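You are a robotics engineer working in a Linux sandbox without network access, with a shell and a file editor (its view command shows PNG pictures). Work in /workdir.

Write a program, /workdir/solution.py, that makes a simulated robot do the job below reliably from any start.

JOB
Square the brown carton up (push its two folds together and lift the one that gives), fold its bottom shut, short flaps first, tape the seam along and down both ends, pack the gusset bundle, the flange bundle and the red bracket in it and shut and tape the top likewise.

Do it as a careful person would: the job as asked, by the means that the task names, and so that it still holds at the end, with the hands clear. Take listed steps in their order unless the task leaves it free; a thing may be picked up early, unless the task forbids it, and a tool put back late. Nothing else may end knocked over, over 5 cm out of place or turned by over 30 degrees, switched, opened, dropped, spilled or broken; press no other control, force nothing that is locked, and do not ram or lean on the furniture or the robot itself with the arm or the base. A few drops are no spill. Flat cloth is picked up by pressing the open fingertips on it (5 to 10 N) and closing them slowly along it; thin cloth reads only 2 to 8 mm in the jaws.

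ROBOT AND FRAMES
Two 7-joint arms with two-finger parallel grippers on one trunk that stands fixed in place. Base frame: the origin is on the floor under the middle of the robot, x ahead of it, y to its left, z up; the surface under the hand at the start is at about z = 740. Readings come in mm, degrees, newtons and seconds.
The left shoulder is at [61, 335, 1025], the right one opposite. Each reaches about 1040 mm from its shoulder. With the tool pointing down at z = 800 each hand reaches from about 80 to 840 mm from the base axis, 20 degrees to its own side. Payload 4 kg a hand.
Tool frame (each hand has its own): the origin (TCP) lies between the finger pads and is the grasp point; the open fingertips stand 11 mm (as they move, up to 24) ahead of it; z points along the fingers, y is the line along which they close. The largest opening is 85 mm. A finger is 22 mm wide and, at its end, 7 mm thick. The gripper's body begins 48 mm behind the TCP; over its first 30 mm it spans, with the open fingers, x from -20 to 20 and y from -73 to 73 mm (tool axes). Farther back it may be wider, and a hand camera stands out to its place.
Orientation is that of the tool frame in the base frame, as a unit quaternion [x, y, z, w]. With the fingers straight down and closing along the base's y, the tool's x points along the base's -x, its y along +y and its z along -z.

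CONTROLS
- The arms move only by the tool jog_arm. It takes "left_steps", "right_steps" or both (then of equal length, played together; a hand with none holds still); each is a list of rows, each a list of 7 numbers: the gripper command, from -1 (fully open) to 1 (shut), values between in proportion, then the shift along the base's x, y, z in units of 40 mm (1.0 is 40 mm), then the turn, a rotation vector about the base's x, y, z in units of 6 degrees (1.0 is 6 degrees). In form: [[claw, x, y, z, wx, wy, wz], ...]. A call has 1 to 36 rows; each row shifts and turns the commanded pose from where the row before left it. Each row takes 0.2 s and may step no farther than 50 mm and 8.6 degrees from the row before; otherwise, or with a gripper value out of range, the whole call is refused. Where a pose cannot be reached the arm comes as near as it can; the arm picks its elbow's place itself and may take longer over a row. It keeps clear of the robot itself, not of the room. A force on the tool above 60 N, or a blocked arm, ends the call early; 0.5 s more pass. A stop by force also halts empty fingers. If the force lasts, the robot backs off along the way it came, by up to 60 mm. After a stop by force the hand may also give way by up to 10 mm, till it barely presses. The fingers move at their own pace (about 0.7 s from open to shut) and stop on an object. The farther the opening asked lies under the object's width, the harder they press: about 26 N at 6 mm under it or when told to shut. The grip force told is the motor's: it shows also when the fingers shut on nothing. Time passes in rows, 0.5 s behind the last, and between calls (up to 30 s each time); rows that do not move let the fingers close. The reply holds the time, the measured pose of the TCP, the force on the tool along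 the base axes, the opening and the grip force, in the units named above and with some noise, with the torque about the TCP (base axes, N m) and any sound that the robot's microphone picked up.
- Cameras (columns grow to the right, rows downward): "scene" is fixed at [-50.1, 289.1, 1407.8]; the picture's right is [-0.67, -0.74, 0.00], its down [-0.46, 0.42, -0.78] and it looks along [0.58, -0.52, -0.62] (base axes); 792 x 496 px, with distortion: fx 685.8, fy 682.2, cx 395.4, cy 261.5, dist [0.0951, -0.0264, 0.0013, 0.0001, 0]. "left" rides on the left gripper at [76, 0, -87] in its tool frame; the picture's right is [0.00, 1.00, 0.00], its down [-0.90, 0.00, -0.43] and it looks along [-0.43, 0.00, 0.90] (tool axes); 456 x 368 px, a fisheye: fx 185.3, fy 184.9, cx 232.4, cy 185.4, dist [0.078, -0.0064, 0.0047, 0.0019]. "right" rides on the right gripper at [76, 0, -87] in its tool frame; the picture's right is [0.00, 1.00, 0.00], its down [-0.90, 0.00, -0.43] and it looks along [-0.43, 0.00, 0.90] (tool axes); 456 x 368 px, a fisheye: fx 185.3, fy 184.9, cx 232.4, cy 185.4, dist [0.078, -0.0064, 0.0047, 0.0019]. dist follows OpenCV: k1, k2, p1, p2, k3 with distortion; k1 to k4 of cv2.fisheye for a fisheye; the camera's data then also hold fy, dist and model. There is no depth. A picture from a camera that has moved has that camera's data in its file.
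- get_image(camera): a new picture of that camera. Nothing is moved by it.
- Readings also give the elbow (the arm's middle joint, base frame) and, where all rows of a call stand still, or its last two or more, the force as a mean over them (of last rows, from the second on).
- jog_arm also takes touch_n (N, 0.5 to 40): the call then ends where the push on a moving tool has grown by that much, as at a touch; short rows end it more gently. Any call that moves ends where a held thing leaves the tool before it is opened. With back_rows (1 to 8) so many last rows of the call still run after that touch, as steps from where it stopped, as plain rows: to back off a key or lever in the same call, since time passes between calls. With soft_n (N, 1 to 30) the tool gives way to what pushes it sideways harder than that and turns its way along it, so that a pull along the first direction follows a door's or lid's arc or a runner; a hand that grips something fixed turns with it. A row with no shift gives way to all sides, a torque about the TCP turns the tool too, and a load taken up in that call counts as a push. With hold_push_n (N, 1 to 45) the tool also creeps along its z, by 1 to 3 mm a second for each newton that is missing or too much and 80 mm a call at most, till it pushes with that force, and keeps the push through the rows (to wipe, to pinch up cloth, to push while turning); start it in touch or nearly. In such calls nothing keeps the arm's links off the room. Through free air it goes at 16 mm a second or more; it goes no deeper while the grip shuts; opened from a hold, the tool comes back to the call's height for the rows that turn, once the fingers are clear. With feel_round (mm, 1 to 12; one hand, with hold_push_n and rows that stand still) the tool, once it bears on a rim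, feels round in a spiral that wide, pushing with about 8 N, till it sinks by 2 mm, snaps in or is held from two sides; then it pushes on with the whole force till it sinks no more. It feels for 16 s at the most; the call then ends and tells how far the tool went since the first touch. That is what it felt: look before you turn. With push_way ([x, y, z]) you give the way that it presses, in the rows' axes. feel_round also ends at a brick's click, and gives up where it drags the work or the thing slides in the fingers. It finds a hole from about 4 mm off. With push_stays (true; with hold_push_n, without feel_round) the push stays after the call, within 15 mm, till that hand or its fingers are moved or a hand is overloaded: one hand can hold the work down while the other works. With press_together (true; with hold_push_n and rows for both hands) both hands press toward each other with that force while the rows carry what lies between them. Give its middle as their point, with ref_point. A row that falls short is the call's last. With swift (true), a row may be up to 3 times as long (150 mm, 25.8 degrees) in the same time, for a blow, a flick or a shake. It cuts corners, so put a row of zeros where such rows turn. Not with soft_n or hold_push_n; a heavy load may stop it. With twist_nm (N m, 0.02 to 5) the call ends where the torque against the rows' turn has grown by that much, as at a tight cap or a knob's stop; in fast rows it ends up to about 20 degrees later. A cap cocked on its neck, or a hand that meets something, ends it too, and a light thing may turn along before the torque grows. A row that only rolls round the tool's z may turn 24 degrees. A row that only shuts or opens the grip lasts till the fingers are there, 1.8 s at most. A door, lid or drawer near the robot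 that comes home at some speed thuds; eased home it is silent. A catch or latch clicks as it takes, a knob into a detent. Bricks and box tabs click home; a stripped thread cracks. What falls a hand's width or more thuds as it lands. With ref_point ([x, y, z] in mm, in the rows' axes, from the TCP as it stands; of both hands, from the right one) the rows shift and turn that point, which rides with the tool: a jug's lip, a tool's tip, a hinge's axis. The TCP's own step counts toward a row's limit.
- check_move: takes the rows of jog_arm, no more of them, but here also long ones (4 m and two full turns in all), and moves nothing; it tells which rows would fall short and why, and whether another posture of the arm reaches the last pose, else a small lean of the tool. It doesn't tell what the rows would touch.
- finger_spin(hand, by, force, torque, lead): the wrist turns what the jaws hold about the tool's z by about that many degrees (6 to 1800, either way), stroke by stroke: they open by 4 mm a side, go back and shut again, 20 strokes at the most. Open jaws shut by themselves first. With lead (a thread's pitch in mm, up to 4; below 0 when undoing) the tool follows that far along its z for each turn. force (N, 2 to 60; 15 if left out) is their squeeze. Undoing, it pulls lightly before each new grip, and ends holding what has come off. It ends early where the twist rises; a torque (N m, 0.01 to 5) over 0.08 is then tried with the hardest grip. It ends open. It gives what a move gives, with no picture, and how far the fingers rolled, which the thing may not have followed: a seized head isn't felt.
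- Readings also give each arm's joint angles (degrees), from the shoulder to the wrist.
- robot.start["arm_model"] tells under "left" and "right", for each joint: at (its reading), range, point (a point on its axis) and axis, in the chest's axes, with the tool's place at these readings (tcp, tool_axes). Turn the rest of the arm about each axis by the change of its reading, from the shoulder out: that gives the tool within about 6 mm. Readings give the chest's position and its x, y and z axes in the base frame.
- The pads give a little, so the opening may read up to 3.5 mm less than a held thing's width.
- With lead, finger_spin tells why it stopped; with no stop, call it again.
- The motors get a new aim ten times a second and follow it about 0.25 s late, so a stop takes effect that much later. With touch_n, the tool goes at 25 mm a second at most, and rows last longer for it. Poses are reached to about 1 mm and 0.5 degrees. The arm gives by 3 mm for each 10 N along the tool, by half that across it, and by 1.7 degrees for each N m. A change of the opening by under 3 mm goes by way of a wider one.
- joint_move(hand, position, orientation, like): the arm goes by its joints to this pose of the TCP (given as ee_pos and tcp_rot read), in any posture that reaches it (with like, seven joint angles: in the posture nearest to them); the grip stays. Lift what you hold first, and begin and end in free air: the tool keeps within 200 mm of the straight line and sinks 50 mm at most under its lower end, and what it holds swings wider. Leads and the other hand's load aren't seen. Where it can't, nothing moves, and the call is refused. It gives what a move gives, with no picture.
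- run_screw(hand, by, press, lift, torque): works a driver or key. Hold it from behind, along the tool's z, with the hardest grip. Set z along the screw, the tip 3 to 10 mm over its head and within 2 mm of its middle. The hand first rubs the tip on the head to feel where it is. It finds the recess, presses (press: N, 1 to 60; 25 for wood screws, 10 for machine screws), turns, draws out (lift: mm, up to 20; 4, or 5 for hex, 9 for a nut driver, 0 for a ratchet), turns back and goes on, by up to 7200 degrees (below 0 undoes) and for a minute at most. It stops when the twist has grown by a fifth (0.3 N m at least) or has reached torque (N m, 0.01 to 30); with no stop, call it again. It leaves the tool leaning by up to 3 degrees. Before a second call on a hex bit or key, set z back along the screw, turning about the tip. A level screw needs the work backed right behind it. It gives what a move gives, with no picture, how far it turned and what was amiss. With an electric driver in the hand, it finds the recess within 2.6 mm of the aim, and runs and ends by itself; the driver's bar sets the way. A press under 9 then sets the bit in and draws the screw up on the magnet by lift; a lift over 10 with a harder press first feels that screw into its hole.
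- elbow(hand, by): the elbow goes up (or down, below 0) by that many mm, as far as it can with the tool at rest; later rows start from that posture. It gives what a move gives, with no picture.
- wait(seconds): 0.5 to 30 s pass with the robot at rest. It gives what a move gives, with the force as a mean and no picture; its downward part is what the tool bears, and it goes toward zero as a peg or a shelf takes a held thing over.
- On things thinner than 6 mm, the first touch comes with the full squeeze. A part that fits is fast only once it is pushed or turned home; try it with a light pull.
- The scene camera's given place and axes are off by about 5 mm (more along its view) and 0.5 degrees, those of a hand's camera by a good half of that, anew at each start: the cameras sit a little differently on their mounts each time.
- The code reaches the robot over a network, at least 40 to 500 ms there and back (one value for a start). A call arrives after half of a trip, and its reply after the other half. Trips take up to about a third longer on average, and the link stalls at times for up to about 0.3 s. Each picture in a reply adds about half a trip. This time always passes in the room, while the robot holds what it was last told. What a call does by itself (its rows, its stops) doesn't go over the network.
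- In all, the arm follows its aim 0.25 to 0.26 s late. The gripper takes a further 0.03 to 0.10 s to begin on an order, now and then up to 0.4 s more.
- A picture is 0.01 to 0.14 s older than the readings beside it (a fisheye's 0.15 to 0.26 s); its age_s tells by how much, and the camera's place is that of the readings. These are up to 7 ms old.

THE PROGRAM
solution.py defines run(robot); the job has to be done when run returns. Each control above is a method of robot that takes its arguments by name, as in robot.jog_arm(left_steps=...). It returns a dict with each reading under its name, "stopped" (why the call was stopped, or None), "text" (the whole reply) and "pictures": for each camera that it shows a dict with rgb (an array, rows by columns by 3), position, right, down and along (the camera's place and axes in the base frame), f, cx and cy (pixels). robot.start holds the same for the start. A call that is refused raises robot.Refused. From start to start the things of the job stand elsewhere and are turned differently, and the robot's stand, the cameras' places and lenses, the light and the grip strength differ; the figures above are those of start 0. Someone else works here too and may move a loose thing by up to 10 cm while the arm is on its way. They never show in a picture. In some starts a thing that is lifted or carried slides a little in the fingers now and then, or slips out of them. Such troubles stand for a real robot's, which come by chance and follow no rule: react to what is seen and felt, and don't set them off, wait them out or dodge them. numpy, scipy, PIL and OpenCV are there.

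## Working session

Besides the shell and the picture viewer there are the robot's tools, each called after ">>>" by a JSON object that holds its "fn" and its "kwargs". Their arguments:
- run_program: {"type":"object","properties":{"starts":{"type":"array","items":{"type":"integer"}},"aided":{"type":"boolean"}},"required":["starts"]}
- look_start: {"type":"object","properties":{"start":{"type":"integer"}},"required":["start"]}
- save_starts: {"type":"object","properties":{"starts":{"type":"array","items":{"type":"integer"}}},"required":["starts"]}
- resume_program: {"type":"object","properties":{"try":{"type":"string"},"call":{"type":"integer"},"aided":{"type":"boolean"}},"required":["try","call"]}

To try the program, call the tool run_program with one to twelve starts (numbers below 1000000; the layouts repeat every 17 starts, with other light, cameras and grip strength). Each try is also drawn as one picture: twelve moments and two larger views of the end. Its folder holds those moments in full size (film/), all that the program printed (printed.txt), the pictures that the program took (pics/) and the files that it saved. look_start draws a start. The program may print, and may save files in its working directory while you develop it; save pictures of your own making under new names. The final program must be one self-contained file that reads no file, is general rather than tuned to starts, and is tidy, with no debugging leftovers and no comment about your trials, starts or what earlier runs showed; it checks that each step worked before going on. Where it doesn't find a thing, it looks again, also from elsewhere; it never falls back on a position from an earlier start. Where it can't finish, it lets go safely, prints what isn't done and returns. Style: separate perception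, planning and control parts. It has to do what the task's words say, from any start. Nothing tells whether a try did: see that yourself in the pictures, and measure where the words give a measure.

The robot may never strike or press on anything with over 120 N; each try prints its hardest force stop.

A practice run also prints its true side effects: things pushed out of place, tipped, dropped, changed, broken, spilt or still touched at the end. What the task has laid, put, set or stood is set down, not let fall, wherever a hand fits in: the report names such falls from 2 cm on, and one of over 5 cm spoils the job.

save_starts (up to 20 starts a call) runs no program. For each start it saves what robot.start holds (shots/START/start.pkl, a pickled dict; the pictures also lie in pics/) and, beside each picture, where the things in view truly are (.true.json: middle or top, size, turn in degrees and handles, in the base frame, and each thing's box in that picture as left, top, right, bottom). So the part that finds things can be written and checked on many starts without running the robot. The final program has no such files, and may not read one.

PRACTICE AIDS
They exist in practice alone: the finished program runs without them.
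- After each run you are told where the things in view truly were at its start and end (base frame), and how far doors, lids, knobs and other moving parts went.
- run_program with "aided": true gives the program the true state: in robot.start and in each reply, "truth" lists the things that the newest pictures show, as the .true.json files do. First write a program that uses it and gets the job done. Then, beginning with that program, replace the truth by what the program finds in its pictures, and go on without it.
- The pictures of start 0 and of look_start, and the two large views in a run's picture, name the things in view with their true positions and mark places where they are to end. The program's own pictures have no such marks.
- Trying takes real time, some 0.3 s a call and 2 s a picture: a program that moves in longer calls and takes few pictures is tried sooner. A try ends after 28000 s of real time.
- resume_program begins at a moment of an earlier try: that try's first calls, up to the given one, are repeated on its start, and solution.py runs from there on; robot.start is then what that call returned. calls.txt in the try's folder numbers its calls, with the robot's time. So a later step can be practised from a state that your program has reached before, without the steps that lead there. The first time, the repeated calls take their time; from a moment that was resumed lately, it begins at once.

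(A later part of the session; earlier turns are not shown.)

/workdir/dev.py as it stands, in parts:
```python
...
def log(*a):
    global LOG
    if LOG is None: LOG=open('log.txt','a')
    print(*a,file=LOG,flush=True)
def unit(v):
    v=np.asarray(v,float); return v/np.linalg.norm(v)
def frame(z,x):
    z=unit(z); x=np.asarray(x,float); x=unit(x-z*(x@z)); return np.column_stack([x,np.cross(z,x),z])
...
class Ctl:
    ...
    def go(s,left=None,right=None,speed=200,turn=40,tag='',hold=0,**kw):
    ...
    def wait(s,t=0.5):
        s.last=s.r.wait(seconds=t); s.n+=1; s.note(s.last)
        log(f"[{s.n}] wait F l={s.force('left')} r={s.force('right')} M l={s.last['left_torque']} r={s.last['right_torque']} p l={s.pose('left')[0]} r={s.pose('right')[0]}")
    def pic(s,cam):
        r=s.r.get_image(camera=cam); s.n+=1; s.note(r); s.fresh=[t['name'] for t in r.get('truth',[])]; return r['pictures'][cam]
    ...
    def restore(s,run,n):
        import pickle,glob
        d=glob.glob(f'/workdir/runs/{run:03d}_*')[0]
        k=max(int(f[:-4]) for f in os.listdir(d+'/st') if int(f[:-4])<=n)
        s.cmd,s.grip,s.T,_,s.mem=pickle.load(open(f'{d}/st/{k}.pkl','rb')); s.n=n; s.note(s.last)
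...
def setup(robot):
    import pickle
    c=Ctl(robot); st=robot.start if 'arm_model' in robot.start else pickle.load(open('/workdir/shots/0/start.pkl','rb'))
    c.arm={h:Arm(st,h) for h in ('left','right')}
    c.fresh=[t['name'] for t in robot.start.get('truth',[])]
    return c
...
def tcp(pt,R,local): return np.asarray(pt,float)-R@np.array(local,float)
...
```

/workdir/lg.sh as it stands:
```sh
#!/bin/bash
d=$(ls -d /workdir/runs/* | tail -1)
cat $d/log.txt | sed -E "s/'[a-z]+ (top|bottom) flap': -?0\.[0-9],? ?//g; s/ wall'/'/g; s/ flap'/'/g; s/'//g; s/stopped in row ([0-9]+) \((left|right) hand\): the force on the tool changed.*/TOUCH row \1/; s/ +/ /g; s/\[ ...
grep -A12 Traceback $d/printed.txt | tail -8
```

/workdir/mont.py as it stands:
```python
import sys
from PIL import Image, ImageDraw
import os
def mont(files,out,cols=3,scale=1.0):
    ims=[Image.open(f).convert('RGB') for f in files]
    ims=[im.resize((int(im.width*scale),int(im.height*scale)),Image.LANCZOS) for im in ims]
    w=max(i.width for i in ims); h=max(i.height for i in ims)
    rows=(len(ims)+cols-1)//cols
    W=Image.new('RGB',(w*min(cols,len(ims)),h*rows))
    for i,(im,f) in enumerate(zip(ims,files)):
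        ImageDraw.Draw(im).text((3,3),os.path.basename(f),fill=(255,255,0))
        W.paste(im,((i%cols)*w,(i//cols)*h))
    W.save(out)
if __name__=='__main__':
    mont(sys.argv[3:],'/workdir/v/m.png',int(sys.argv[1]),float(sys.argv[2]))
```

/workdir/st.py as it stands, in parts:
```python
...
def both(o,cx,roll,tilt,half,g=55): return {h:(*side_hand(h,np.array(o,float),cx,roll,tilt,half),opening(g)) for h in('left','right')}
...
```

```bash
cd /workdir; ./lg.sh 290 | tail -52; python3 mont.py 3 0.58 $(ls $(ls -d runs/* | tail -1)/pics/*scene.png | tail -6)
```

```text
[19] t=57.7 | r p=[507.6 -294.3 978.5] e=[-0.7 -0.8 0.4] er=0.3 F=[-1. 0.2 0.5] M=[0.01, -0.01, 0.01] op=54.9 gf=0.0 
[20] t=60.1 | l p=[427.1 32.1 828.2] e=[-0.1 0.3 0.1] er=0.3 F=[0.2 -0.3 -0.6] M=[0.01, -0.02, -0.02] op=55.0 gf=0.1 | r p=[504.7 -284.6 826.6] e=[-1.1 -0.8 -1.5] er=0.2 F=[-0.3 -0.4 -0.2] M=[0.02, 0.02, 0.04] op=54.9 gf=0.1 
[21] beside t=61.5 | l p=[431.8 12.4 828.6] e=[-0.2 0. 0.5] er=0.5 F=[0.4 0.4 -0.6] M=[-0.01, 0.02, 0.01] op=55.0 gf=0.0 | r p=[500. -264.8 825.8] e=[-1. -0.4 -2.3] er=0.2 F=[0.7 0.1 -0.1] M=[-0.02, -0.02, -0.02] op=54.9 gf=0.0 
[23] touch t=63.3 | l p=[434. 4.6 827.9] e=[-0.4 1.9 -0.2] er=0.3 F=[-1.3 3.3 1.2] M=[-0.01, -0.02, 0.04] op=55.5 gf=0.2 | r p=[498.8 -257.6 826.2] e=[0.2 -2.9 -1.9] er=0.2 F=[0.7 -3.9 -0.4] M=[-0.04, 0.02, 0.02] op=55.2 gf=0.3 
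 {left: 80.3, back: 99.7, } {centre: [464.0, -114.0, 742.0], yaw: -76.0, tilt: 0}
[24] squeeze t=64.7 | l p=[434.5 3.3 827.8] e=[-1.1 5.5 -0.3] er=0.2 F=[-1.6 10. 1.9] M=[0.02, 0.0, 0.03] op=55.5 gf=1.5 | r p=[499.5 -258.3 825.9] e=[2.1 -8.5 -2.2] er=0.7 F=[2.2 -11.5 -0.6] M=[-0.1, 0.05, 0.2] op=55.2 gf=1.4 
 {left: 79.5, back: 100.5, } {centre: [465.0, -114.0, 742.0], yaw: -76.0, tilt: 0}
[25] lift t=66.5 | l p=[434.8 4.6 854.8] e=[-0.7 6.2 -1.3] er=0.4 F=[-1.4 11. -0.8] M=[0.07, -0.03, 0.03] op=55.5 gf=1.1 | r p=[499.4 -257.5 854.8] e=[1.9 -7.1 -1.3] er=0.4 F=[2.8 -10. -0.7] M=[-0.07, 0.01, 0.07] op=55.5 gf=1.4 
 {left: 70.0, back: 110.0, } {centre: [462.0, -102.0, 775.0], yaw: -76.0, tilt: 1}
[27] carry t=69.3 | l p=[451.5 -5.6 907.2] e=[1.5 5.9 -0.6] er=0.3 F=[-0.2 10. 0.1] M=[0.02, 0.05, -0.11] op=55.9 gf=2.0 | r p=[450.6 -275.3 905.4] e=[0.6 -6.8 -2.4] er=0.3 F=[-0.3 -9.9 -0.4] M=[0.01, -0.06, -0.02] op=55.5 gf=1.5 
 {left: 69.1, back: 110.9, } {centre: [453.0, -114.0, 834.0], yaw: -90.0, tilt: 1}
[28] roll 30 t=71.7 | l p=[454.4 -6.1 901.6] e=[2.5 6.3 -1.7] er=0.4 F=[0.4 13.2 -1.4] M=[-0.03, -0.07, 0.01] op=56.4 gf=3.4 | r p=[452.2 -274. 901.1] e=[0.3 -6.4 -2.2] er=0.5 F=[-1. -12.6 0.2] M=[0.04, 0.09, -0.04] op=56.1 gf=4.0 
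 {left: 79.1, back: 101.0, } {centre: [420.0, -127.0, 838.0], yaw: -90.0, tilt: 29}
[-37.2 92.6 -75.8 108.9 0.3 22.1 -109.4] [-35.5 60. -7.2 97.3 -50.5 90.5 -52.4]
[30] roll 60 t=74.3 | l p=[452.8 -8. 899. ] e=[2.5 5.8 -1.2] er=0.4 F=[-0.6 12.8 -1.3] M=[0.05, -0.01, 0.06] op=56.4 gf=2.9 | r p=[450.3 -273.7 898.5] e=[-0. -7.5 -1.7] er=0.5 F=[0.6 -13.5 0.2] M=[-0.01, 0.03, -0.13] op=56.5 gf=3.5 
 {left: 88.5, right: 88.5, back: 91.5, } {centre: [393.0, -140.0, 861.0], yaw: -89.0, tilt: 59}
[-39.6 101.4 -75.1 111.4 -11.1 18.2 -121.1] [-34.8 64.8 -2.9 99.2 -56.2 96.1 -74.6]
[32] roll 90 t=76.7 | l p=[452.1 -7.1 898.7] e=[1.7 6.7 -1.3] er=0.4 F=[-0.3 13.2 -0.8] M=[0.13, 0.0, -0.01] op=56.4 gf=3.0 | r p=[450.3 -273.2 898. ] e=[-0.1 -7. -2. ] er=0.6 F=[1. -12.1 0.5] M=[0.09, 0.03, -0.13] op=56.5 gf=3.7 
 {left: 88.7, right: 88.7, back: 91.3, } {centre: [381.0, -140.0, 895.0], yaw: -89.0, tilt: 89}
[-38.9 98.7 -71.9 111.4 -24.5 19.8 -138.6] [-31.1 65.2 2.7 99.3 -58.8 100.3 -101.8]
[34] down t=78.8 | l p=[452.4 -6.9 867.7] e=[2. 6.9 -0.3] er=0.3 F=[-0.3 11.4 -0.2] M=[0.12, 0.05, 0.02] op=56.0 gf=2.1 | r p=[449.9 -272.8 867.2] e=[-0.5 -6.6 -0.8] er=0.5 F=[0.4 -10.5 1.4] M=[0.1, 0.05, -0.1] op=56.0 gf=1.9 
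 {left: 88.6, right: 88.6, back: 91.4, } {centre: [381.0, -139.0, 865.0], yaw: -89.0, tilt: 89}
[35] down t=80.4 | l p=[452.5 -7.1 863.8] e=[2.1 6.7 2.8] er=0.4 F=[1.8 11.9 5.4] M=[-0.17, 0.06, -0.01] op=56.9 gf=4.6 | r p=[449.3 -272.5 862.3] e=[-1.1 -6.3 1.3] er=1.0 F=[0. -11.9 7.6] M=[0.39, -0.02, -0.09] op=56.8 gf=4.6 
 {left: 88.4, right: 88.4, back: 91.6, front top: 1.7, } {centre: [381.0, -138.0, 864.0], yaw: -90.0, tilt: 90}
[36] off t=81.8 | l p=[449.6 -2.3 861.4] e=[-0.8 -18.5 0.4] er=0.1 F=[0.1 1.3 0.4] M=[0.02, 0.02, -0.05] op=55.0 gf=0.0 RESYNC | r p=[448.9 -276.4 859.2] e=[-1.5 19.8 -1.8] er=0.2 F=[-0.6 -0.6 1. ] M=[-0.04, -0.01, -0.01] op=54.6 gf=0.0 RESYNC stopped in row 3 (left hand): the held thing l
 {left: 88.1, right: 88.1, back: 91.9, front top: 1.7, } {centre: [380.0, -138.0, 864.0], yaw: -89.0, tilt: 90}
[-39.4 102.2 -68.2 108.9 -23.5 22.9 -134.8] [-31.2 70.7 2.9 96.1 -58. 99.7 -99.7]
back wall [534.0, -141.0, 864.0] [533.0, -251.0, 864.0] [0.0, 0.0, 1.0] 91.9
back bottom flap [534.0, -141.0, 950.0] [534.0, -141.0, 912.0] [0.01, -1.0, 0.0] 0.0
back top flap [534.0, -141.0, 778.0] [534.0, -141.0, 816.0] [-0.01, 1.0, 0.0] -0.3
front bottom flap [380.0, -138.0, 950.0] [380.0, -138.0, 912.0] [-0.01, 1.0, 0.0] 0.1
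left wall [456.0, -28.0, 864.0] [531.0, -31.0, 864.0] [0.0, 0.0, 1.0] 88.1
front top flap [382.0, -138.0, 778.0] [380.0, -138.0, 816.0] [0.01, -1.0, 0.0] 1.7
left bottom flap [456.0, -28.0, 946.0] [456.0, -28.0, 908.0] [1.0, -0.02, 0.0] 0.0
left top flap [456.0, -28.0, 782.0] [456.0, -28.0, 820.0] [-1.0, 0.02, 0.0] 0.0
right bottom flap [458.0, -252.0, 946.0] [458.0, -252.0, 908.0] [-1.0, 0.02, 0.0] -0.0
right wall [459.0, -252.0, 864.0] [383.0, -248.0, 864.0] [0.0, 0.0, 1.0] 88.1
right top flap [458.0, -252.0, 782.0] [458.0, -252.0, 820.0] [1.0, -0.02, 0.0] -0.0
```

View /workdir/v/m.png

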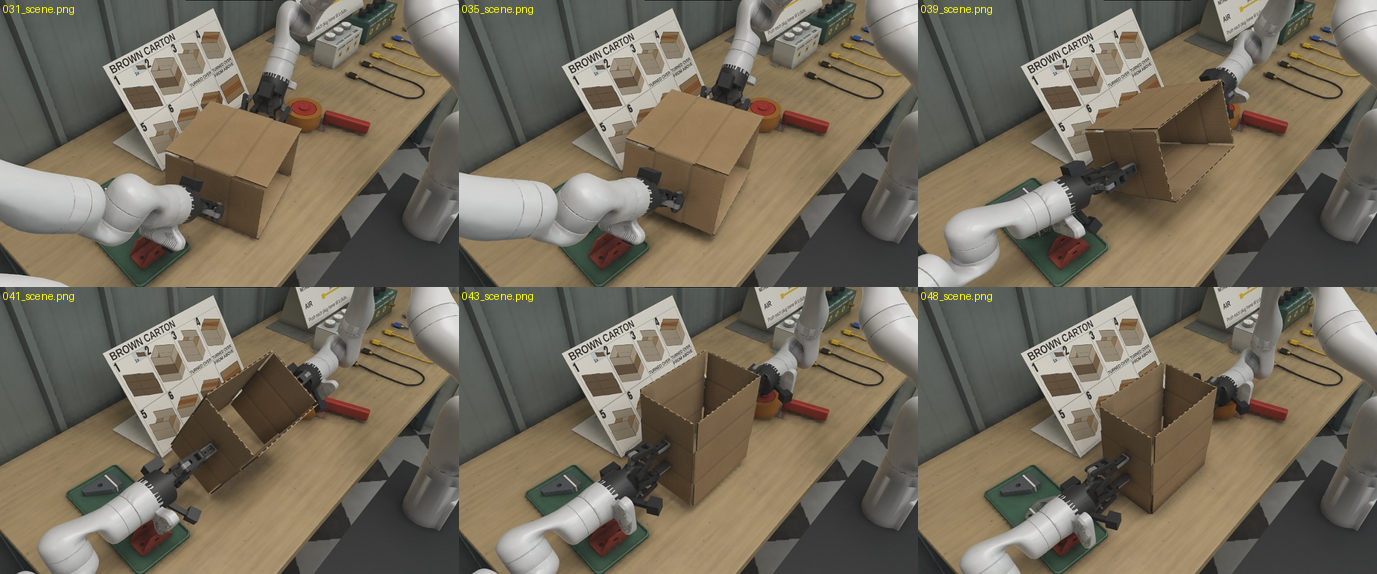

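```bash
cd /workdir; cat >> st.py <<'E'
def standing(c):
    l,r=[np.array(c.T[k+' wall']['centre']) for k in('left','right')]
    cx=r-l; cx[2]=0; return (l+r)/2,unit(cx)
def lean_hand(h,cx,lean):
    s=1 if h=='right' else -1; t=np.radians(lean)
    return frame(-s*cx*np.sin(t)-Z*np.cos(t),s*cx)
def short_pose(h,o,cx,a,r=55,lean=25,out=0):
    s=1 if h=='right' else -1; t=np.radians(a); R=lean_hand(h,cx,lean)
    n=s*cx*np.cos(t)+Z*np.sin(t)
    p=o+s*cx*112+Z*44+r*(-s*cx*np.sin(t)+Z*np.cos(t))+n*(2+out)
    return tcp(p,R,[-11 if n@R[:,0]>0 else 11,0,24]),R,1
def long_pose(h,o,cx,a,r=58,lean=45,out=0,along=0):
    cy=np.cross(Z,cx); s=1 if h=='right' else -1; t=np.radians(a); R=lean_hand(h,cx,lean)
    n=s*cy*np.cos(t)+Z*np.sin(t)
    p=o+s*cy*77+Z*48+r*(-s*cy*np.sin(t)+Z*np.cos(t))+n*(2+out)+s*cx*along
    return tcp(p,R,[11,-7*np.sign(s*cy@R[:,1]),24]),R,1
H=('left','right')
def flaps(c,end='bottom'):
    log('    ',{x['name'][13:18]+x['name'][-9:-8]:x['now'] for x in c.last.get('truth',[]) if 'now' in x and (end in x['name'] or 'left wall' in x['name'])},[(x['centre'],x['yaw'],x['tilt']) for x in c.last.get('truth',[]) if x['name']=='brown carton'])
E
cat > solution.py <<'E'
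import sys; sys.path.insert(0,'/workdir')
from st import *
def run(robot):
    c=setup(robot); c.restore(17,37); c.pic('scene')
    o,cx=standing(c); log(o,cx)
    c.go(**both(o,cx,90,1,150),speed=100)
    c.go(**{h:short_pose(h,o,cx,0,out=30) for h in H},hold=2,tag='ready'); c.pic('scene')
    c.go(**{h:short_pose(h,o,cx,0,out=3) for h in H},speed=60,hold=2,tag='near')
    for a in (15,30,50,70,90,110,125,140):
        c.go(**{h:short_pose(h,o,cx,a) for h in H},speed=60,hold=3,tag=f'a={a}'); flaps(c)
    c.pic('scene')
    for a in (110,90,70,50,30):
        c.go(**{h:short_pose(h,o,cx,a) for h in H},speed=60,hold=3,tag=f'a={a}'); flaps(c)
    c.go(**{h:(c.cmd[h][0]+Z*80,) for h in H},hold=2); c.pic('scene'); flaps(c)
E
```

```text
(no output)
```

>>> {"fn": "resume_program", "kwargs": {"try": "017_start10", "call": 37, "aided": true}}

```text
start 10: the program ran to its end; ended at 112 s after 21 calls; force stops 0; side effects: none; picture: runs/018_start10/film.png
truly, at the start (base frame, mm): brown carton middle [458.0, -94.0, 742.0], turned -76.0 degrees; gusset bundle middle [661.0, 126.0, 754.0], turned 86.0 degrees; brown carton inside top [417.0, -104.0, 818.0], turned -76.0 degrees; flange bundle middle [567.0, 133.0, 757.0], turned 86.0 degrees; red bracket middle [472.0, 140.0, 763.0], turned 86.0 degrees; brown carton back wall middle [494.0, -240.0, 751.0], turned to 178.0 degrees (shut 90.0, open 0.0); brown carton back bottom flap middle [410.0, -260.0, 751.0], turned to 0.0 degrees (shut 90.0, open 0.0); green goods tray middle [567.0, 133.0, 745.0], turned 86.0 degrees; brown carton back top flap middle [577.0, -219.0, 751.0], turned to 0.0 degrees (shut 90.0, open 0.0); brown carton front bottom flap middle [374.0, -115.0, 742.0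], turned to 0.0 degrees (shut 90.0, open 0.0); carton leaflet middle [754.0, -243.0, 873.0], turned -85.0 degrees; brown carton left wall middle [449.0, -60.0, 748.0], turned to 2.0 degrees (shut 90.0, open 0.0); brown carton front top flap middle [542.0, -74.0, 742.0], turned to 0.0 degrees (shut 90.0, open 0.0); brown carton left bottom flap middle [369.0, -80.0, 748.0], turned to 0.0 degrees (shut 90.0, open 0.0); red tape gun middle [450.0, -487.0, 769.0], turned 13.0 degrees; brown carton left top flap middle [530.0, -40.0, 748.0], turned to 0.0 degrees (shut 90.0, open 0.0)
truly, at the end (base frame, mm): brown carton middle [380.0, -138.0, 864.0], turned -90.0 degrees; gusset bundle middle [661.0, 126.0, 754.0], turned 86.0 degrees; brown carton inside top [457.0, -138.0, 906.0], turned -90.0 degrees; flange bundle middle [567.0, 133.0, 757.0], turned 86.0 degrees; red bracket middle [472.0, 140.0, 763.0], turned 86.0 degrees; brown carton right bottom flap middle [459.0, -217.0, 919.0], turned to 73.6 degrees (shut 90.0, open 0.0); brown carton left bottom flap middle [455.0, -67.0, 918.0], turned to 75.2 degrees (shut 90.0, open 0.0); brown carton back bottom flap middle [534.0, -145.0, 950.0], turned to 0.0 degrees (shut 90.0, open 0.0); brown carton front bottom flap middle [380.0, -138.0, 950.0], turned to 0.1 degrees (shut 90.0, open 0.0); brown carton right wall middle [457.0, -253.0, 864.0], turned to 87.4 degrees (shut 90.0, open 0.0); brown carton left wall middle [457.0, -30.0, 864.0], turned to 87.4 degrees (shut 90.0, open 0.0); brown carton back wall middle [534.0, -145.0, 864.0], turned to 92.6 degrees (shut 90.0, open 0.0); brown carton right top flap middle [457.0, -253.0, 782.0], turned to -0.0 degrees (shut 90.0, open 0.0); brown carton left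 top flap middle [457.0, -30.0, 782.0], turned to 0.0 degrees (shut 90.0, open 0.0); brown carton back top flap middle [533.0, -145.0, 778.0], turned to 0.6 degrees (shut 90.0, open 0.0); brown carton front top flap middle [381.0, -138.0, 778.0], turned to 1.2 degrees (shut 90.0, open 0.0)
truly, parts that move: brown carton back wall turns from 90 (shut) to 0 (open) degrees: 178 at the start, 91.3 to 178 on the way, 92.6 at the end; brown carton back bottom flap turns from 90 (shut) to 0 (open) degrees: 0 at the start, 0 to 0 on the way, 0 at the end; brown carton back top flap turns from 90 (shut) to 0 (open) degrees: 0 at the start, -0.3 to 0.6 on the way, 0.6 at the end; brown carton front bottom flap turns from 90 (shut) to 0 (open) degrees: 0 at the start, 0 to 0.1 on the way, 0.1 at the end; brown carton left wall turns from 90 (shut) to 0 (open) degrees: 2 at the start, 2 to 88.7 on the way, 87.4 at the end; brown carton front top flap turns from 90 (shut) to 0 (open) degrees: 0 at the start, 0 to 1.9 on the way, 1.2 at the end; brown carton left bottom flap turns from 90 (shut) to 0 (open) degrees: 0 at the start, 0 to 140.8 on the way, 75.2 at the end; brown carton left top flap turns from 90 (shut) to 0 (open) degrees: 0 at the start, 0 to 0 on the way, 0 at the end
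```

```bash
cd /workdir; sed -i 's/| cut -c1/| sed -E "s\/ M=\\[[^]]*\\] op=[0-9.]* gf=[0-9.]*\/\/g; s\/ er=0\\.[0-9]\/\/g" | cut -c1/' lg.sh; cp lg.sh lgs.sh; sed -i 's/| sed -E "s\/ M=.*\/g" | cut/| cut/' lg.sh; ./lgs.sh 290 | tail -52; python3 mont.py 3 0.58 $(ls $(ls -d runs/* | tail -1)/pics/*scene.png | tail -3)
```

```text
[457.5 -140. 864. ] [0. -1. 0.]
[39] t=83.2 | l p=[455. 31.6 863.5] e=[-0.6 0.4 -0.5] F=[0.2 0.3 0.3] | r p=[460.9 -311.7 864.1] e=[0.7 -0.5 0.1] F=[0.1 -0.2 -0.2] 
[40] ready t=87.0 | l p=[455.8 24.2 979.7] e=[0.5 0.1 -0.4] F=[-0.6 0.2 -0.5] | r p=[460.7 -303.8 980. ] e=[1. 0.3 -0.1] F=[1. 0.3 0.2] 
[42] near t=88.8 | l p=[455.3 -3.2 979.4] e=[-0.4 -0.3 -0.7] F=[0.2 0.2 0. ] | r p=[459.6 -276.7 981. ] e=[0.3 0.4 0.9] F=[0.1 0.1 -0.3] 
[43] a=15 t=90.3 | l p=[456.5 -18.5 977.8] e=[0.6 1.7 -0.9] F=[0.3 4.4 1. ] | r p=[460. -261.9 979.2] e=[0.9 -2.1 0.5] F=[0.3 -4.1 0.4] 
 {left t: 12.2, rightt: 12.7, left l: 87.8, back t: 0.0, frontt: 0.1} [([381.0, -138.0, 864.0], -90.0, 90)]
[44] a=30 t=92.0 | l p=[456.7 -32.4 973.2] e=[0.6 1.3 -0.5] F=[-0.3 4.1 0.2] | r p=[460.1 -248.9 974.7] e=[1.2 -2.6 1. ] F=[1.5 -3.2 1.6] 
 {left t: 27.7, rightt: 27.3, left l: 87.7, back t: 0.0, frontt: 0.1} [([381.0, -138.0, 864.0], -90.0, 90)]
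[45] a=50 t=93.5 | l p=[456.5 -47.7 962.5] e=[0.2 1. 0.5] F=[-0.9 3.6 1.8] | r p=[460.7 -233.5 963.4] e=[2. -2.2 1.4] F=[1. -3.4 2.6] 
 {left t: 47.6, rightt: 47.5, left l: 87.8, back t: 0.0, frontt: 0.1} [([381.0, -138.0, 864.0], -90.0, 90)]
[46] a=70 t=95.4 | l p=[456.9 -77.5 956.2] e=[0.2 1.3 1.1] F=[-0.6 3.4 2.1] | r p=[460. -202.3 956. ] e=[1.7 -1.1 0.9] F=[0.7 -3.4 2.1] 
 {left t: 67.4, rightt: 68.7, back t: 0.0, frontt: 0.1, left l: 87.7} [([381.0, -138.0, 864.0], -90.0, 90)]
[47] a=90 t=97.0 | l p=[456.9 -83.2 938.5] e=[0.2 -0.4 2.1] F=[0.9 0.1 2.7] | r p=[459.5 -197.6 936.8] e=[1.2 -0.4 0.4] F=[1. -0.9 2.3] 
 {left t: 87.5, rightt: 89.0, left l: 87.7, back t: 0.0, frontt: 0.1} [([381.0, -138.0, 864.0], -90.0, 90)]
[48] a=110 t=98.7 | l p=[456.5 -81.2 918.9] e=[-0.2 -1. 1.4] F=[-0.3 -1.6 2.3] | r p=[458.3 -199.7 919.2] e=[-0. 0.1 1.7] F=[0.7 0.5 3. ] 
 {left t: 108.4, rightt: 107.5, left l: 87.9, back t: 0.0, frontt: 0.1} [([380.0, -138.0, 864.0], -90.0, 90)]
[49] a=125 t=100.3 | l p=[456.9 -75.1 905.5] e=[0.3 -1.1 1. ] F=[0.3 -3.1 2.8] | r p=[458.3 -205.6 905.1] e=[-0.1 0.4 0.6] F=[-0.3 1.9 1.5] 
 {left t: 124.0, rightt: 123.2, left l: 87.8, back t: 0.0, frontt: 0.1} [([380.0, -138.0, 864.0], -90.0, 90)]
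[50] a=140 t=101.9 | l p=[456.1 -65.3 893.8] e=[-0.4 -0.6 0.2] F=[1.4 -1.9 2.9] | r p=[459.4 -215.2 894.6] e=[0.9 0.1 1. ] F=[-0.9 2. 1.6] 
 {left t: 140.8, rightt: 137.9, left l: 87.0, back t: 0.0, frontt: 0.1} [([381.0, -138.0, 864.0], -90.0, 90)]
[52] a=110 t=103.9 | l p=[455.9 -80.6 917.4] e=[-0.8 -0.4 -0.1] F=[0.2 -0.7 0.6] | r p=[458.9 -200.5 918.4] e=[0.6 -0.7 0.9] F=[0.3 0.2 2.3] 
 {left t: 110.1, rightt: 108.6, left l: 87.3, back t: 0.0, frontt: 0.1} [([380.0, -138.0, 864.0], -90.0, 90)]
[53] a=90 t=105.5 | l p=[456. -83.6 937. ] e=[-0.7 -0.8 0.6] F=[1.1 0.9 1.8] | r p=[459.1 -198.8 937.5] e=[0.8 -1.6 1.1] F=[0. -0.6 1.5] 
 {left t: 89.3, rightt: 88.8, left l: 87.4, back t: 0.0, frontt: 0.1} [([380.0, -138.0, 864.0], -90.0, 90)]
[54] a=70 t=107.1 | l p=[456.1 -79.2 954.5] e=[-0.6 -0.4 -0.6] F=[-0.2 0.2 -0.6] | r p=[459.9 -200.1 956.2] e=[1.6 1.1 1.1] F=[0. 0.3 -0.3] 
 {left t: 75.2, rightt: 73.6, back t: 0.0, frontt: 0.1, left l: 87.4} [([380.0, -138.0, 864.0], -90.0, 90)]
[55] a=50 t=108.9 | l p=[456.3 -49.5 961.4] e=[0. -0.8 -0.6] F=[-0.7 0.5 -0.6] | r p=[459.3 -230.6 962.5] e=[0.6 0.7 0.5] F=[0.6 0.5 0.5] 
 {rightt: 73.6, left t: 75.2, left l: 87.4, back t: 0.0, frontt: 0.1} [([380.0, -138.0, 864.0], -90.0, 90)]
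[56] a=30 t=110.5 | l p=[455.8 -33.8 973.4] e=[-0.3 -0.1 -0.3] F=[0. -0.3 -0.1] | r p=[459.6 -246. 974.3] e=[0.7 0.3 0.6] F=[-0.7 0. -0.1] 
 {rightt: 73.6, left t: 75.2, left l: 87.4, back t: 0.0, frontt: 0.1} [([380.0, -138.0, 864.0], -90.0, 90)]
[57] t=111.9 | l p=[456.3 -32.1 1053.8] e=[0.2 1.6 0.1] F=[0.3 0.1 -0.1] | r p=[458. -245.6 1053.9] e=[-0.9 0.7 0.2] F=[0.2 1.3 -1.4] 
 {rightt: 73.6, left t: 75.2, back t: 0.0, frontt: 0.1, left l: 87.4} [([380.0, -138.0, 864.0], -90.0, 90)]
```

View /workdir/v/m.png

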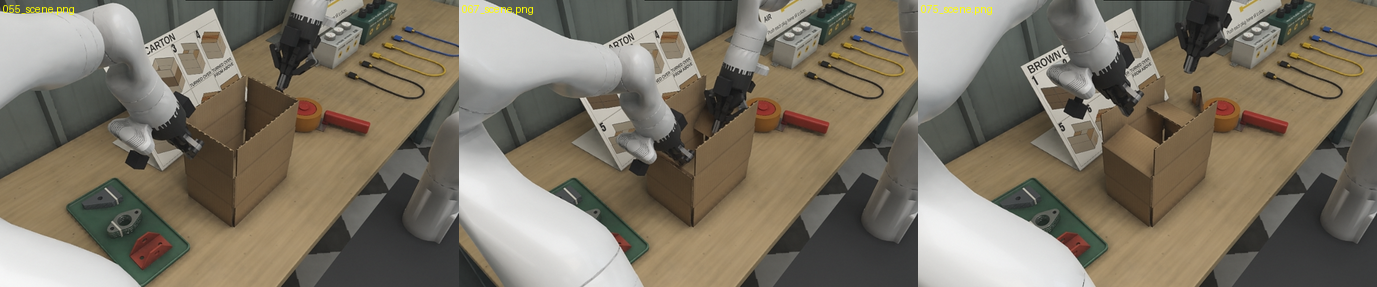

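```bash
cd /workdir; cat > solution.py <<'E'
import sys; sys.path.insert(0,'/workdir')
from st import *
def run(robot):
    c=setup(robot); c.restore(18,58); c.pic('scene')
    o,cx=standing(c); log(o,cx)
    def P(a,up=0,**k):
        d={h:long_pose(h,o,cx,a,**k) for h in H}
        return {h:(d[h][0]+Z*up,*d[h][1:]) for h in H}
    c.go(**P(0,up=90,out=15),hold=2,tag='above')
    c.go(**P(0,out=15),hold=2,tag='ready'); c.pic('scene')
    for a in (0,15,30,45,60,75,85,92,98):
        c.go(**P(a,along=max(0,a-45)*.6),speed=60,hold=3,tag=f'a={a}'); flaps(c)
        if a==45: c.pic('scene')
    c.pic('scene')
    for a in (80,60,45,30,15):
        c.go(**P(a,along=max(0,a-45)*.6),speed=60,hold=3,tag=f'a={a}'); flaps(c)
    c.go(**{h:(c.cmd[h][0]+Z*80,) for h in H},hold=2); c.pic('scene'); flaps(c)
E
```

```text
(no output)
```

>>> {"fn": "resume_program", "kwargs": {"try": "018_start10", "call": 58, "aided": true}}

```text
start 10: the program ran to its end; ended at 143 s after 22 calls; force stops 5, the hardest at 70 N; side effects: pc carton back bottom is still touched; pc carton front bottom is still touched; picture: runs/019_start10/film.png
truly, at the start (base frame, mm): brown carton middle [458.0, -94.0, 742.0], turned -76.0 degrees; gusset bundle middle [661.0, 126.0, 754.0], turned 86.0 degrees; brown carton inside top [417.0, -104.0, 818.0], turned -76.0 degrees; flange bundle middle [567.0, 133.0, 757.0], turned 86.0 degrees; red bracket middle [472.0, 140.0, 763.0], turned 86.0 degrees; brown carton back wall middle [494.0, -240.0, 751.0], turned to 178.0 degrees (shut 90.0, open 0.0); brown carton back bottom flap middle [410.0, -260.0, 751.0], turned to 0.0 degrees (shut 90.0, open 0.0); green goods tray middle [567.0, 133.0, 745.0], turned 86.0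 degrees; brown carton back top flap middle [577.0, -219.0, 751.0], turned to 0.0 degrees (shut 90.0, open 0.0); brown carton front bottom flap middle [374.0, -115.0, 742.0], turned to 0.0 degrees (shut 90.0, open 0.0); carton leaflet middle [754.0, -243.0, 873.0], turned -85.0 degrees; brown carton left wall middle [449.0, -60.0, 748.0], turned to 2.0 degrees (shut 90.0, open 0.0); brown carton front top flap middle [542.0, -74.0, 742.0], turned to 0.0 degrees (shut 90.0, open 0.0); brown carton left bottom flap middle [369.0, -80.0, 748.0], turned to 0.0 degrees (shut 90.0, open 0.0); red tape gun middle [450.0, -487.0, 769.0], turned 13.0 degrees; brown carton left top flap middle [530.0, -40.0, 748.0], turned to 0.0 degrees (shut 90.0, open 0.0)
truly, at the end (base frame, mm): brown carton middle [377.0, -143.0, 955.0], turned -90.0 degrees; gusset bundle middle [661.0, 126.0, 754.0], turned 86.0 degrees; flange bundle middle [567.0, 133.0, 757.0], turned 86.0 degrees; red bracket middle [472.0, 140.0, 763.0], turned 86.0 degrees; brown carton front bottom flap middle [385.0, -142.0, 1041.0], turned to 11.0 degrees (shut 90.0, open 0.0); brown carton back bottom flap middle [524.0, -144.0, 1040.0], turned to 11.0 degrees (shut 90.0, open 0.0); brown carton back wall middle [531.0, -144.0, 954.0], turned to 90.1 degrees (shut 90.0, open 0.0); brown carton right bottom flap middle [454.0, -218.0, 1009.0], turned to 75.2 degrees (shut 90.0, open 0.0); brown carton left bottom flap middle [455.0, -68.0, 1008.0], turned to 75.4 degrees (shut 90.0, open 0.0); brown carton right wall middle [453.0, -256.0, 956.0], turned to 89.9 degrees (shut 90.0, open 0.0); brown carton left wall middle [455.0, -32.0, 954.0], turned to 89.9 degrees (shut 90.0, open 0.0); brown carton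 front top flap middle [377.0, -144.0, 869.0], turned to 0.5 degrees (shut 90.0, open 0.0); brown carton back top flap middle [530.0, -145.0, 868.0], turned to 1.4 degrees (shut 90.0, open 0.0); brown carton left top flap middle [455.0, -33.0, 871.0], turned to 0.0 degrees (shut 90.0, open 0.0); carton leaflet middle [754.0, -243.0, 873.0], turned -85.0 degrees; green goods tray middle [567.0, 133.0, 745.0], turned 86.0 degrees
truly, parts that move: brown carton back wall turns from 90 (shut) to 0 (open) degrees: 178 at the start, 90 to 178 on the way, 90.1 at the end; brown carton back bottom flap turns from 90 (shut) to 0 (open) degrees: 0 at the start, 0 to 11.3 on the way, 11 at the end; brown carton back top flap turns from 90 (shut) to 0 (open) degrees: 0 at the start, -0.3 to 1.4 on the way, 1.4 at the end; brown carton front bottom flap turns from 90 (shut) to 0 (open) degrees: 0 at the start, 0 to 11.4 on the way, 11 at the end; brown carton left wall turns from 90 (shut) to 0 (open) degrees: 2 at the start, 2 to 90 on the way, 89.9 at the end; brown carton front top flap turns from 90 (shut) to 0 (open) degrees: 0 at the start, -3.2 to 1.9 on the way, 0.5 at the end; brown carton left bottom flap turns from 90 (shut) to 0 (open) degrees: 0 at the start, 0 to 140.8 on the way, 75.4 at the end; brown carton left top flap turns from 90 (shut) to 0 (open) degrees: 0 at the start, 0 to 0 on the way, 0 at the end
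```

```bash
cd /workdir; ./lgs.sh 290 | tail -52; python3 mont.py 2 0.7 $(ls $(ls -d runs/* | tail -1)/pics/*scene.png | tail -4)
```

```text
[457. -141.5 864. ] [0. -1. 0.]
[60] above t=114.1 | l p=[353.4 -129.1 1084. ] e=[-2.6 3.2 -0.7] F=[-0.1 0.3 0.4] | r p=[558. -151. 1086.4] e=[0. -0.3 1.7] F=[0.3 0. -0.7] 
[61] ready t=115.7 | l p=[356. -132.7 994.3] e=[0. -0.4 -0.4] F=[0.5 -0.1 0.6] | r p=[558.5 -151.8 993.5] e=[0.5 -1.1 -1.2] F=[0.2 0.2 -0.3] 
[63] a=0 t=117.5 | l p=[370.8 -132.1 994.7] e=[-0.2 0.2 -0. ] F=[-1.4 0. 0.2] | r p=[543.7 -151.7 995. ] e=[0.7 -1. 0.3] F=[1.9 -0.6 -1. ] 
 {back t: 3.5, frontt: 3.5, rightt: 73.6, left t: 75.2, left l: 88.2} [([381.0, -138.0, 864.0], -91.0, 90)]
[64] a=15 t=119.1 | l p=[377.4 -133.1 994. ] e=[-8.7 -0.8 0.7] er=1.1 F=[-11.3 2.3 2.2] | r p=[533.9 -153. 994.4] e=[6. -2.3 1.1] F=[12. -0.2 -0.1] 
 {frontt: 10.4, back t: 9.9, rightt: 73.9, left t: 75.3, left l: 89.8} [([379.0, -138.0, 864.0], -93.0, 90)]
[65] a=30 t=120.7 | l p=[378.9 -134.5 994.1] e=[-21.4 -2.2 6.1] er=2.1 F=[-30.2 5.8 15.1] | r p=[532.7 -156. 994.3] e=[19. -5.3 6.3] er=2.8 F=[30.2 0.8 5.5] 
 {frontt: 10.8, back t: 10.7, rightt: 74.4, left t: 75.3, left l: 89.9} [([379.0, -140.0, 864.0], -94.0, 90)]
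[66] a=45 t=122.3 | l p=[386. -135.2 993.3] e=[-26.6 -2.9 14.1] er=2.4 F=[-38.8 12.7 32. ] | r p=[537.8 -157.2 994. ] e=[36.4 -6.5 14.8] er=5.9 F=[39.8 9.4 24.2] RESYNC 
 {frontt: 11.3, back t: 11.2, rightt: 75.0, left t: 75.5, left l: 89.9} [([386.0, -140.0, 864.0], -94.0, 90)]
[68] a=60 t=124.1 | l p=[389.5 -135.9 989.6] e=[-32.7 -12.6 22.1] er=3.1 F=[-4.7 2.4 -0.2] RESYNC | r p=[545.6 -161.4 986.6] e=[53.8 -1.7 19.1] er=8.7 F=[2.7 -1.3 1.4] RESYNC stopped in row 5 (right hand): the arm was blocked (hand on something outside); the commanded pose is now the measu
 {back t: 10.6, frontt: 10.4, rightt: 75.0, left t: 75.3, left l: 89.9} [([391.0, -141.0, 864.0], -94.0, 90)]
[69] a=75 t=125.6 | l p=[379.5 -135.4 987.1] e=[-49. -21.1 33.4] er=4.8 F=[-4. 0.9 -0.2] RESYNC | r p=[535.9 -163.4 985.9] e=[50.4 5.3 32.2] er=7.8 F=[4. -1.4 1.5] RESYNC stopped in row 5 (left hand): the force on the tool passed its limit at 62 N (the readings are from after the stop); th
 {frontt: 10.5, back t: 10.7, rightt: 75.2, left t: 75.4, left l: 89.9} [([381.0, -142.0, 865.0], -94.0, 90)]
[70] a=85 t=127.4 | l p=[379. -133.4 981.6] e=[-51.6 -25.1 37.8] er=5.6 F=[-4.5 1.4 2.7] RESYNC | r p=[536.2 -165.5 984.1] e=[52.8 9.2 40.3] er=8.2 F=[5.6 -0.8 -0.1] RESYNC stopped in row 6 (left hand): the force on the tool passed its limit at 69 N (the readings are from after the stop); 
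 {frontt: 10.7, back t: 10.6, rightt: 75.2, left t: 75.3, left l: 89.9} [([382.0, -142.0, 864.0], -95.0, 90)]
[71] a=92 t=129.0 | l p=[376.5 -133.3 981.2] e=[-54.5 -29.2 44.5] er=6.1 F=[-4.3 3.5 3.7] RESYNC | r p=[533.6 -167.2 983.6] e=[50.6 11.7 46.9] er=8.3 F=[3.4 -1.1 3.5] RESYNC stopped in row 5 (left hand): the force on the tool passed its limit at 69 N (the readings are from after the stop);
 {frontt: 10.4, back t: 10.6, rightt: 75.1, left t: 75.4, left l: 89.9} [([380.0, -142.0, 864.0], -95.0, 90)]
[72] a=98 t=130.6 | l p=[376.8 -133.1 981.1] e=[-53.9 -32.6 50.4] er=6.5 F=[-2.8 2. 4. ] RESYNC | r p=[534.6 -167.1 983.8] e=[51.3 15.4 53.1] er=8.3 F=[3.2 0.8 3.8] RESYNC stopped in row 5 (left hand): the force on the tool passed its limit at 70 N (the readings are from after the stop); t
 {frontt: 10.2, back t: 10.4, rightt: 74.9, left t: 75.2, left l: 90.0} [([380.0, -142.0, 864.0], -95.0, 90)]
[74] a=80 t=132.3 | l p=[374.5 -133.1 981.4] e=[-55.3 -21.8 32.6] er=6.1 F=[-4.5 2.3 3.4] RESYNC | r p=[531.4 -168.6 983.5] e=[47.2 3.1 34.7] er=8.1 F=[3.6 -1.1 3.2] RESYNC stopped in row 5 (left hand): the force on the tool passed its limit at 64 N (the readings are from after the stop); 
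 {frontt: 10.3, back t: 10.6, rightt: 75.0, left t: 75.3, left l: 90.0} [([378.0, -141.0, 864.0], -96.0, 90)]
[75] a=60 t=135.0 | l p=[391.3 -136.2 981.4] e=[-30.9 -12.9 13.9] er=3.5 F=[-4.2 2. 3.5] RESYNC | r p=[548.4 -171.7 983. ] e=[56.6 -12. 15.5] er=9.4 F=[3.7 -2.3 4.1] RESYNC stopped in row 8 (right hand): the arm was blocked (hand on something outside); the commanded pose is now the measure
 {frontt: 9.9, back t: 10.6, rightt: 74.7, left t: 75.6, left l: 90.0} [([395.0, -143.0, 864.0], -97.0, 90)]
[76] a=45 t=137.7 | l p=[386.5 -136.4 981.1] e=[-26.1 -4.1 1.9] er=2.7 F=[-3.9 1.6 0.4] RESYNC | r p=[544.8 -171. 982.7] e=[43.4 -20.3 3.5] er=8.3 F=[3.3 -0.8 -0.4] RESYNC stopped in row 8 (right hand): the arm was blocked (hand on something outside); the commanded pose is now the measured
 {frontt: 9.9, back t: 9.7, rightt: 74.3, left t: 75.2, left l: 89.9} [([390.0, -143.0, 864.0], -97.0, 90)]
[77] a=30 t=139.7 | l p=[380.9 -133.9 983.4] e=[-19.4 -1.6 -4.6] er=2.4 F=[-26.4 3.2 -1. ] | r p=[538.7 -161.1 985.6] e=[25. -10.4 -2.4] er=4.3 F=[26.9 -3.1 0.5] 
 {frontt: 10.7, back t: 10.7, rightt: 74.5, left t: 75.2, left l: 89.9} [([385.0, -141.0, 866.0], -94.0, 89)]
[78] a=15 t=141.3 | l p=[376.1 -133.1 990. ] e=[-10. -0.8 -3.3] er=1.1 F=[-16.6 1.1 -1.9] | r p=[535.5 -153.1 993.8] e=[7.6 -2.4 0.5] er=1.0 F=[15.4 -1. 0. ] 
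 {frontt: 10.8, back t: 10.8, rightt: 74.9, left t: 75.3, left l: 89.9} [([381.0, -141.0, 873.0], -91.0, 89)]
[79] t=142.7 | l p=[374.9 -135. 1072.1] e=[-11.2 -2.7 -1.2] er=1.2 F=[-17. 1.1 -0.9] | r p=[534.4 -154. 1071.8] e=[6.5 -3.3 -1.5] er=1.1 F=[18.6 -2.3 -0.8] 
 {frontt: 11.0, back t: 11.0, rightt: 75.2, left t: 75.4, left l: 89.9} [([377.0, -143.0, 955.0], -91.0, 90)]
```

View /workdir/v/m.png

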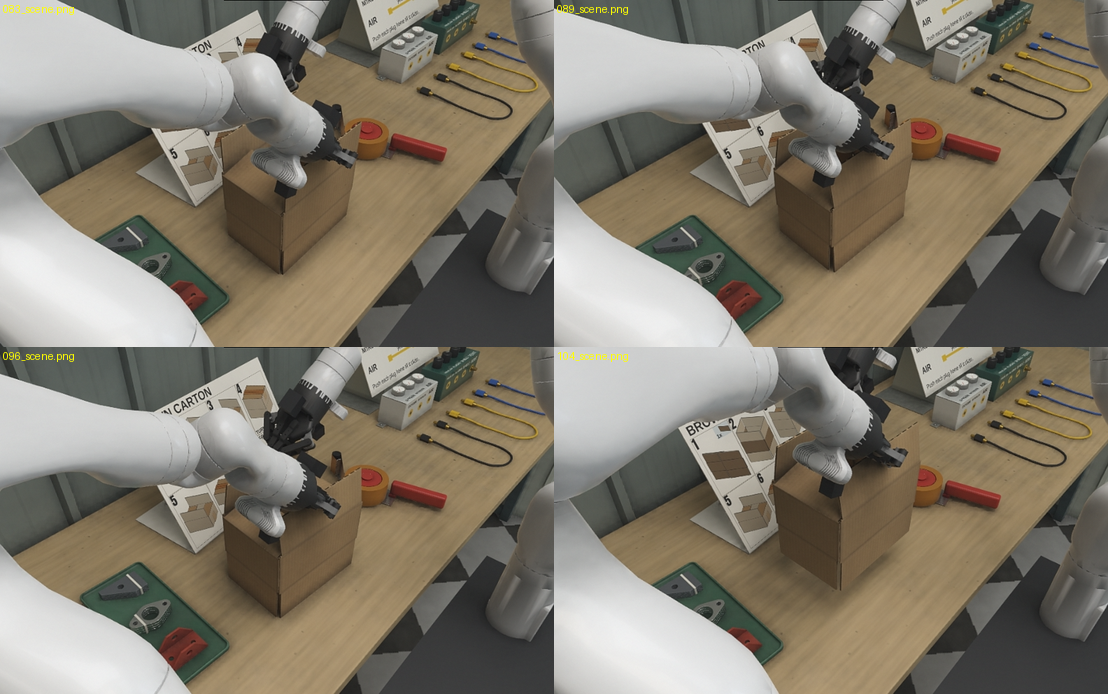

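```bash
cd /workdir; cat > solution.py <<'E'
import sys; sys.path.insert(0,'/workdir')
from st import *
def run(robot):
    c=setup(robot); c.restore(18,50); c.pic('scene')
    o,cx=standing(c); log(o,cx)
    def S(a,**k): return {h:short_pose(h,o,cx,a,r=50,lean=np.interp(a,[120,160],[25,8]),**k) for h in H}
    def path(angs):
        P=[S(a) for a in angs]; return {h:[p[h] for p in P] for h in H}
    def release(): c.go(**path([125,110,90,65]),speed=80,hold=3); flaps(c)
    c.wait(15); release()
    for top in (150,160,170):
        c.go(**path([90,110,125,140,top]),speed=60,hold=3,tag=f'top {top}'); flaps(c)
        if top==160: c.pic('scene')
        c.go(**path([140]),speed=60); release()
    c.wait(20); flaps(c)
    c.go(**{h:(c.cmd[h][0]+Z*110,) for h in H},hold=2); c.pic('scene'); flaps(c)
E
```

```text
(no output)
```

>>> {"fn": "resume_program", "kwargs": {"try": "018_start10", "call": 50, "aided": true}}

```text
start 10: the program ran to its end; ended at 162 s after 16 calls; force stops 0; side effects: none; picture: runs/020_start10/film.png
truly, at the start (base frame, mm): brown carton middle [458.0, -94.0, 742.0], turned -76.0 degrees; gusset bundle middle [661.0, 126.0, 754.0], turned 86.0 degrees; brown carton inside top [417.0, -104.0, 818.0], turned -76.0 degrees; flange bundle middle [567.0, 133.0, 757.0], turned 86.0 degrees; red bracket middle [472.0, 140.0, 763.0], turned 86.0 degrees; brown carton back wall middle [494.0, -240.0, 751.0], turned to 178.0 degrees (shut 90.0, open 0.0); brown carton back bottom flap middle [410.0, -260.0, 751.0], turned to 0.0 degrees (shut 90.0, open 0.0); green goods tray middle [567.0, 133.0, 745.0], turned 86.0 degrees; brown carton back top flap middle [577.0, -219.0, 751.0], turned to 0.0 degrees (shut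 90.0, open 0.0); brown carton front bottom flap middle [374.0, -115.0, 742.0], turned to 0.0 degrees (shut 90.0, open 0.0); carton leaflet middle [754.0, -243.0, 873.0], turned -85.0 degrees; brown carton left wall middle [449.0, -60.0, 748.0], turned to 2.0 degrees (shut 90.0, open 0.0); brown carton front top flap middle [542.0, -74.0, 742.0], turned to 0.0 degrees (shut 90.0, open 0.0); brown carton left bottom flap middle [369.0, -80.0, 748.0], turned to 0.0 degrees (shut 90.0, open 0.0); red tape gun middle [450.0, -487.0, 769.0], turned 13.0 degrees; brown carton left top flap middle [530.0, -40.0, 748.0], turned to 0.0 degrees (shut 90.0, open 0.0)
truly, at the end (base frame, mm): brown carton middle [380.0, -137.0, 864.0], turned -91.0 degrees; gusset bundle middle [661.0, 126.0, 754.0], turned 86.0 degrees; brown carton inside top [456.0, -138.0, 906.0], turned -91.0 degrees; flange bundle middle [567.0, 133.0, 757.0], turned 86.0 degrees; brown carton back bottom flap middle [533.0, -146.0, 950.0], turned to 0.0 degrees (shut 90.0, open 0.0); brown carton front bottom flap middle [380.0, -137.0, 950.0], turned to 0.1 degrees (shut 90.0, open 0.0); brown carton left bottom flap middle [456.0, -67.0, 900.0], turned to 102.2 degrees (shut 90.0, open 0.0); brown carton right bottom flap middle [457.0, -216.0, 900.0], turned to 102.5 degrees (shut 90.0, open 0.0); brown carton left wall middle [458.0, -30.0, 864.0], turned to 87.4 degrees (shut 90.0, open 0.0); brown carton right wall middle [455.0, -253.0, 864.0], turned to 87.4 degrees (shut 90.0, open 0.0); brown carton back wall middle [533.0, -146.0, 864.0], turned to 92.6 degrees (shut 90.0, open 0.0); brown carton left top flap middle [458.0, -30.0, 782.0], turned to -0.0 degrees (shut 90.0, open 0.0); brown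 carton right top flap middle [455.0, -253.0, 782.0], turned to -0.0 degrees (shut 90.0, open 0.0); brown carton back top flap middle [533.0, -146.0, 778.0], turned to 0.9 degrees (shut 90.0, open 0.0); brown carton front top flap middle [380.0, -137.0, 778.0], turned to 0.7 degrees (shut 90.0, open 0.0); carton leaflet middle [754.0, -243.0, 873.0], turned -85.0 degrees
truly, parts that move: brown carton back wall turns from 90 (shut) to 0 (open) degrees: 178 at the start, 91.9 to 178 on the way, 92.6 at the end; brown carton back bottom flap turns from 90 (shut) to 0 (open) degrees: 0 at the start, 0 to 0 on the way, 0 at the end; brown carton back top flap turns from 90 (shut) to 0 (open) degrees: 0 at the start, -0.3 to 1 on the way, 0.9 at the end; brown carton front bottom flap turns from 90 (shut) to 0 (open) degrees: 0 at the start, 0 to 0.1 on the way, 0.1 at the end; brown carton left wall turns from 90 (shut) to 0 (open) degrees: 2 at the start, 2 to 88.1 on the way, 87.4 at the end; brown carton front top flap turns from 90 (shut) to 0 (open) degrees: 0 at the start, 0 to 1.9 on the way, 0.7 at the end; brown carton left bottom flap turns from 90 (shut) to 0 (open) degrees: 0 at the start, 0 to 167.4 on the way, 102.2 at the end; brown carton left top flap turns from 90 (shut) to 0 (open) degrees: 0 at the start, 0 to 0 on the way, -0 at the end
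```

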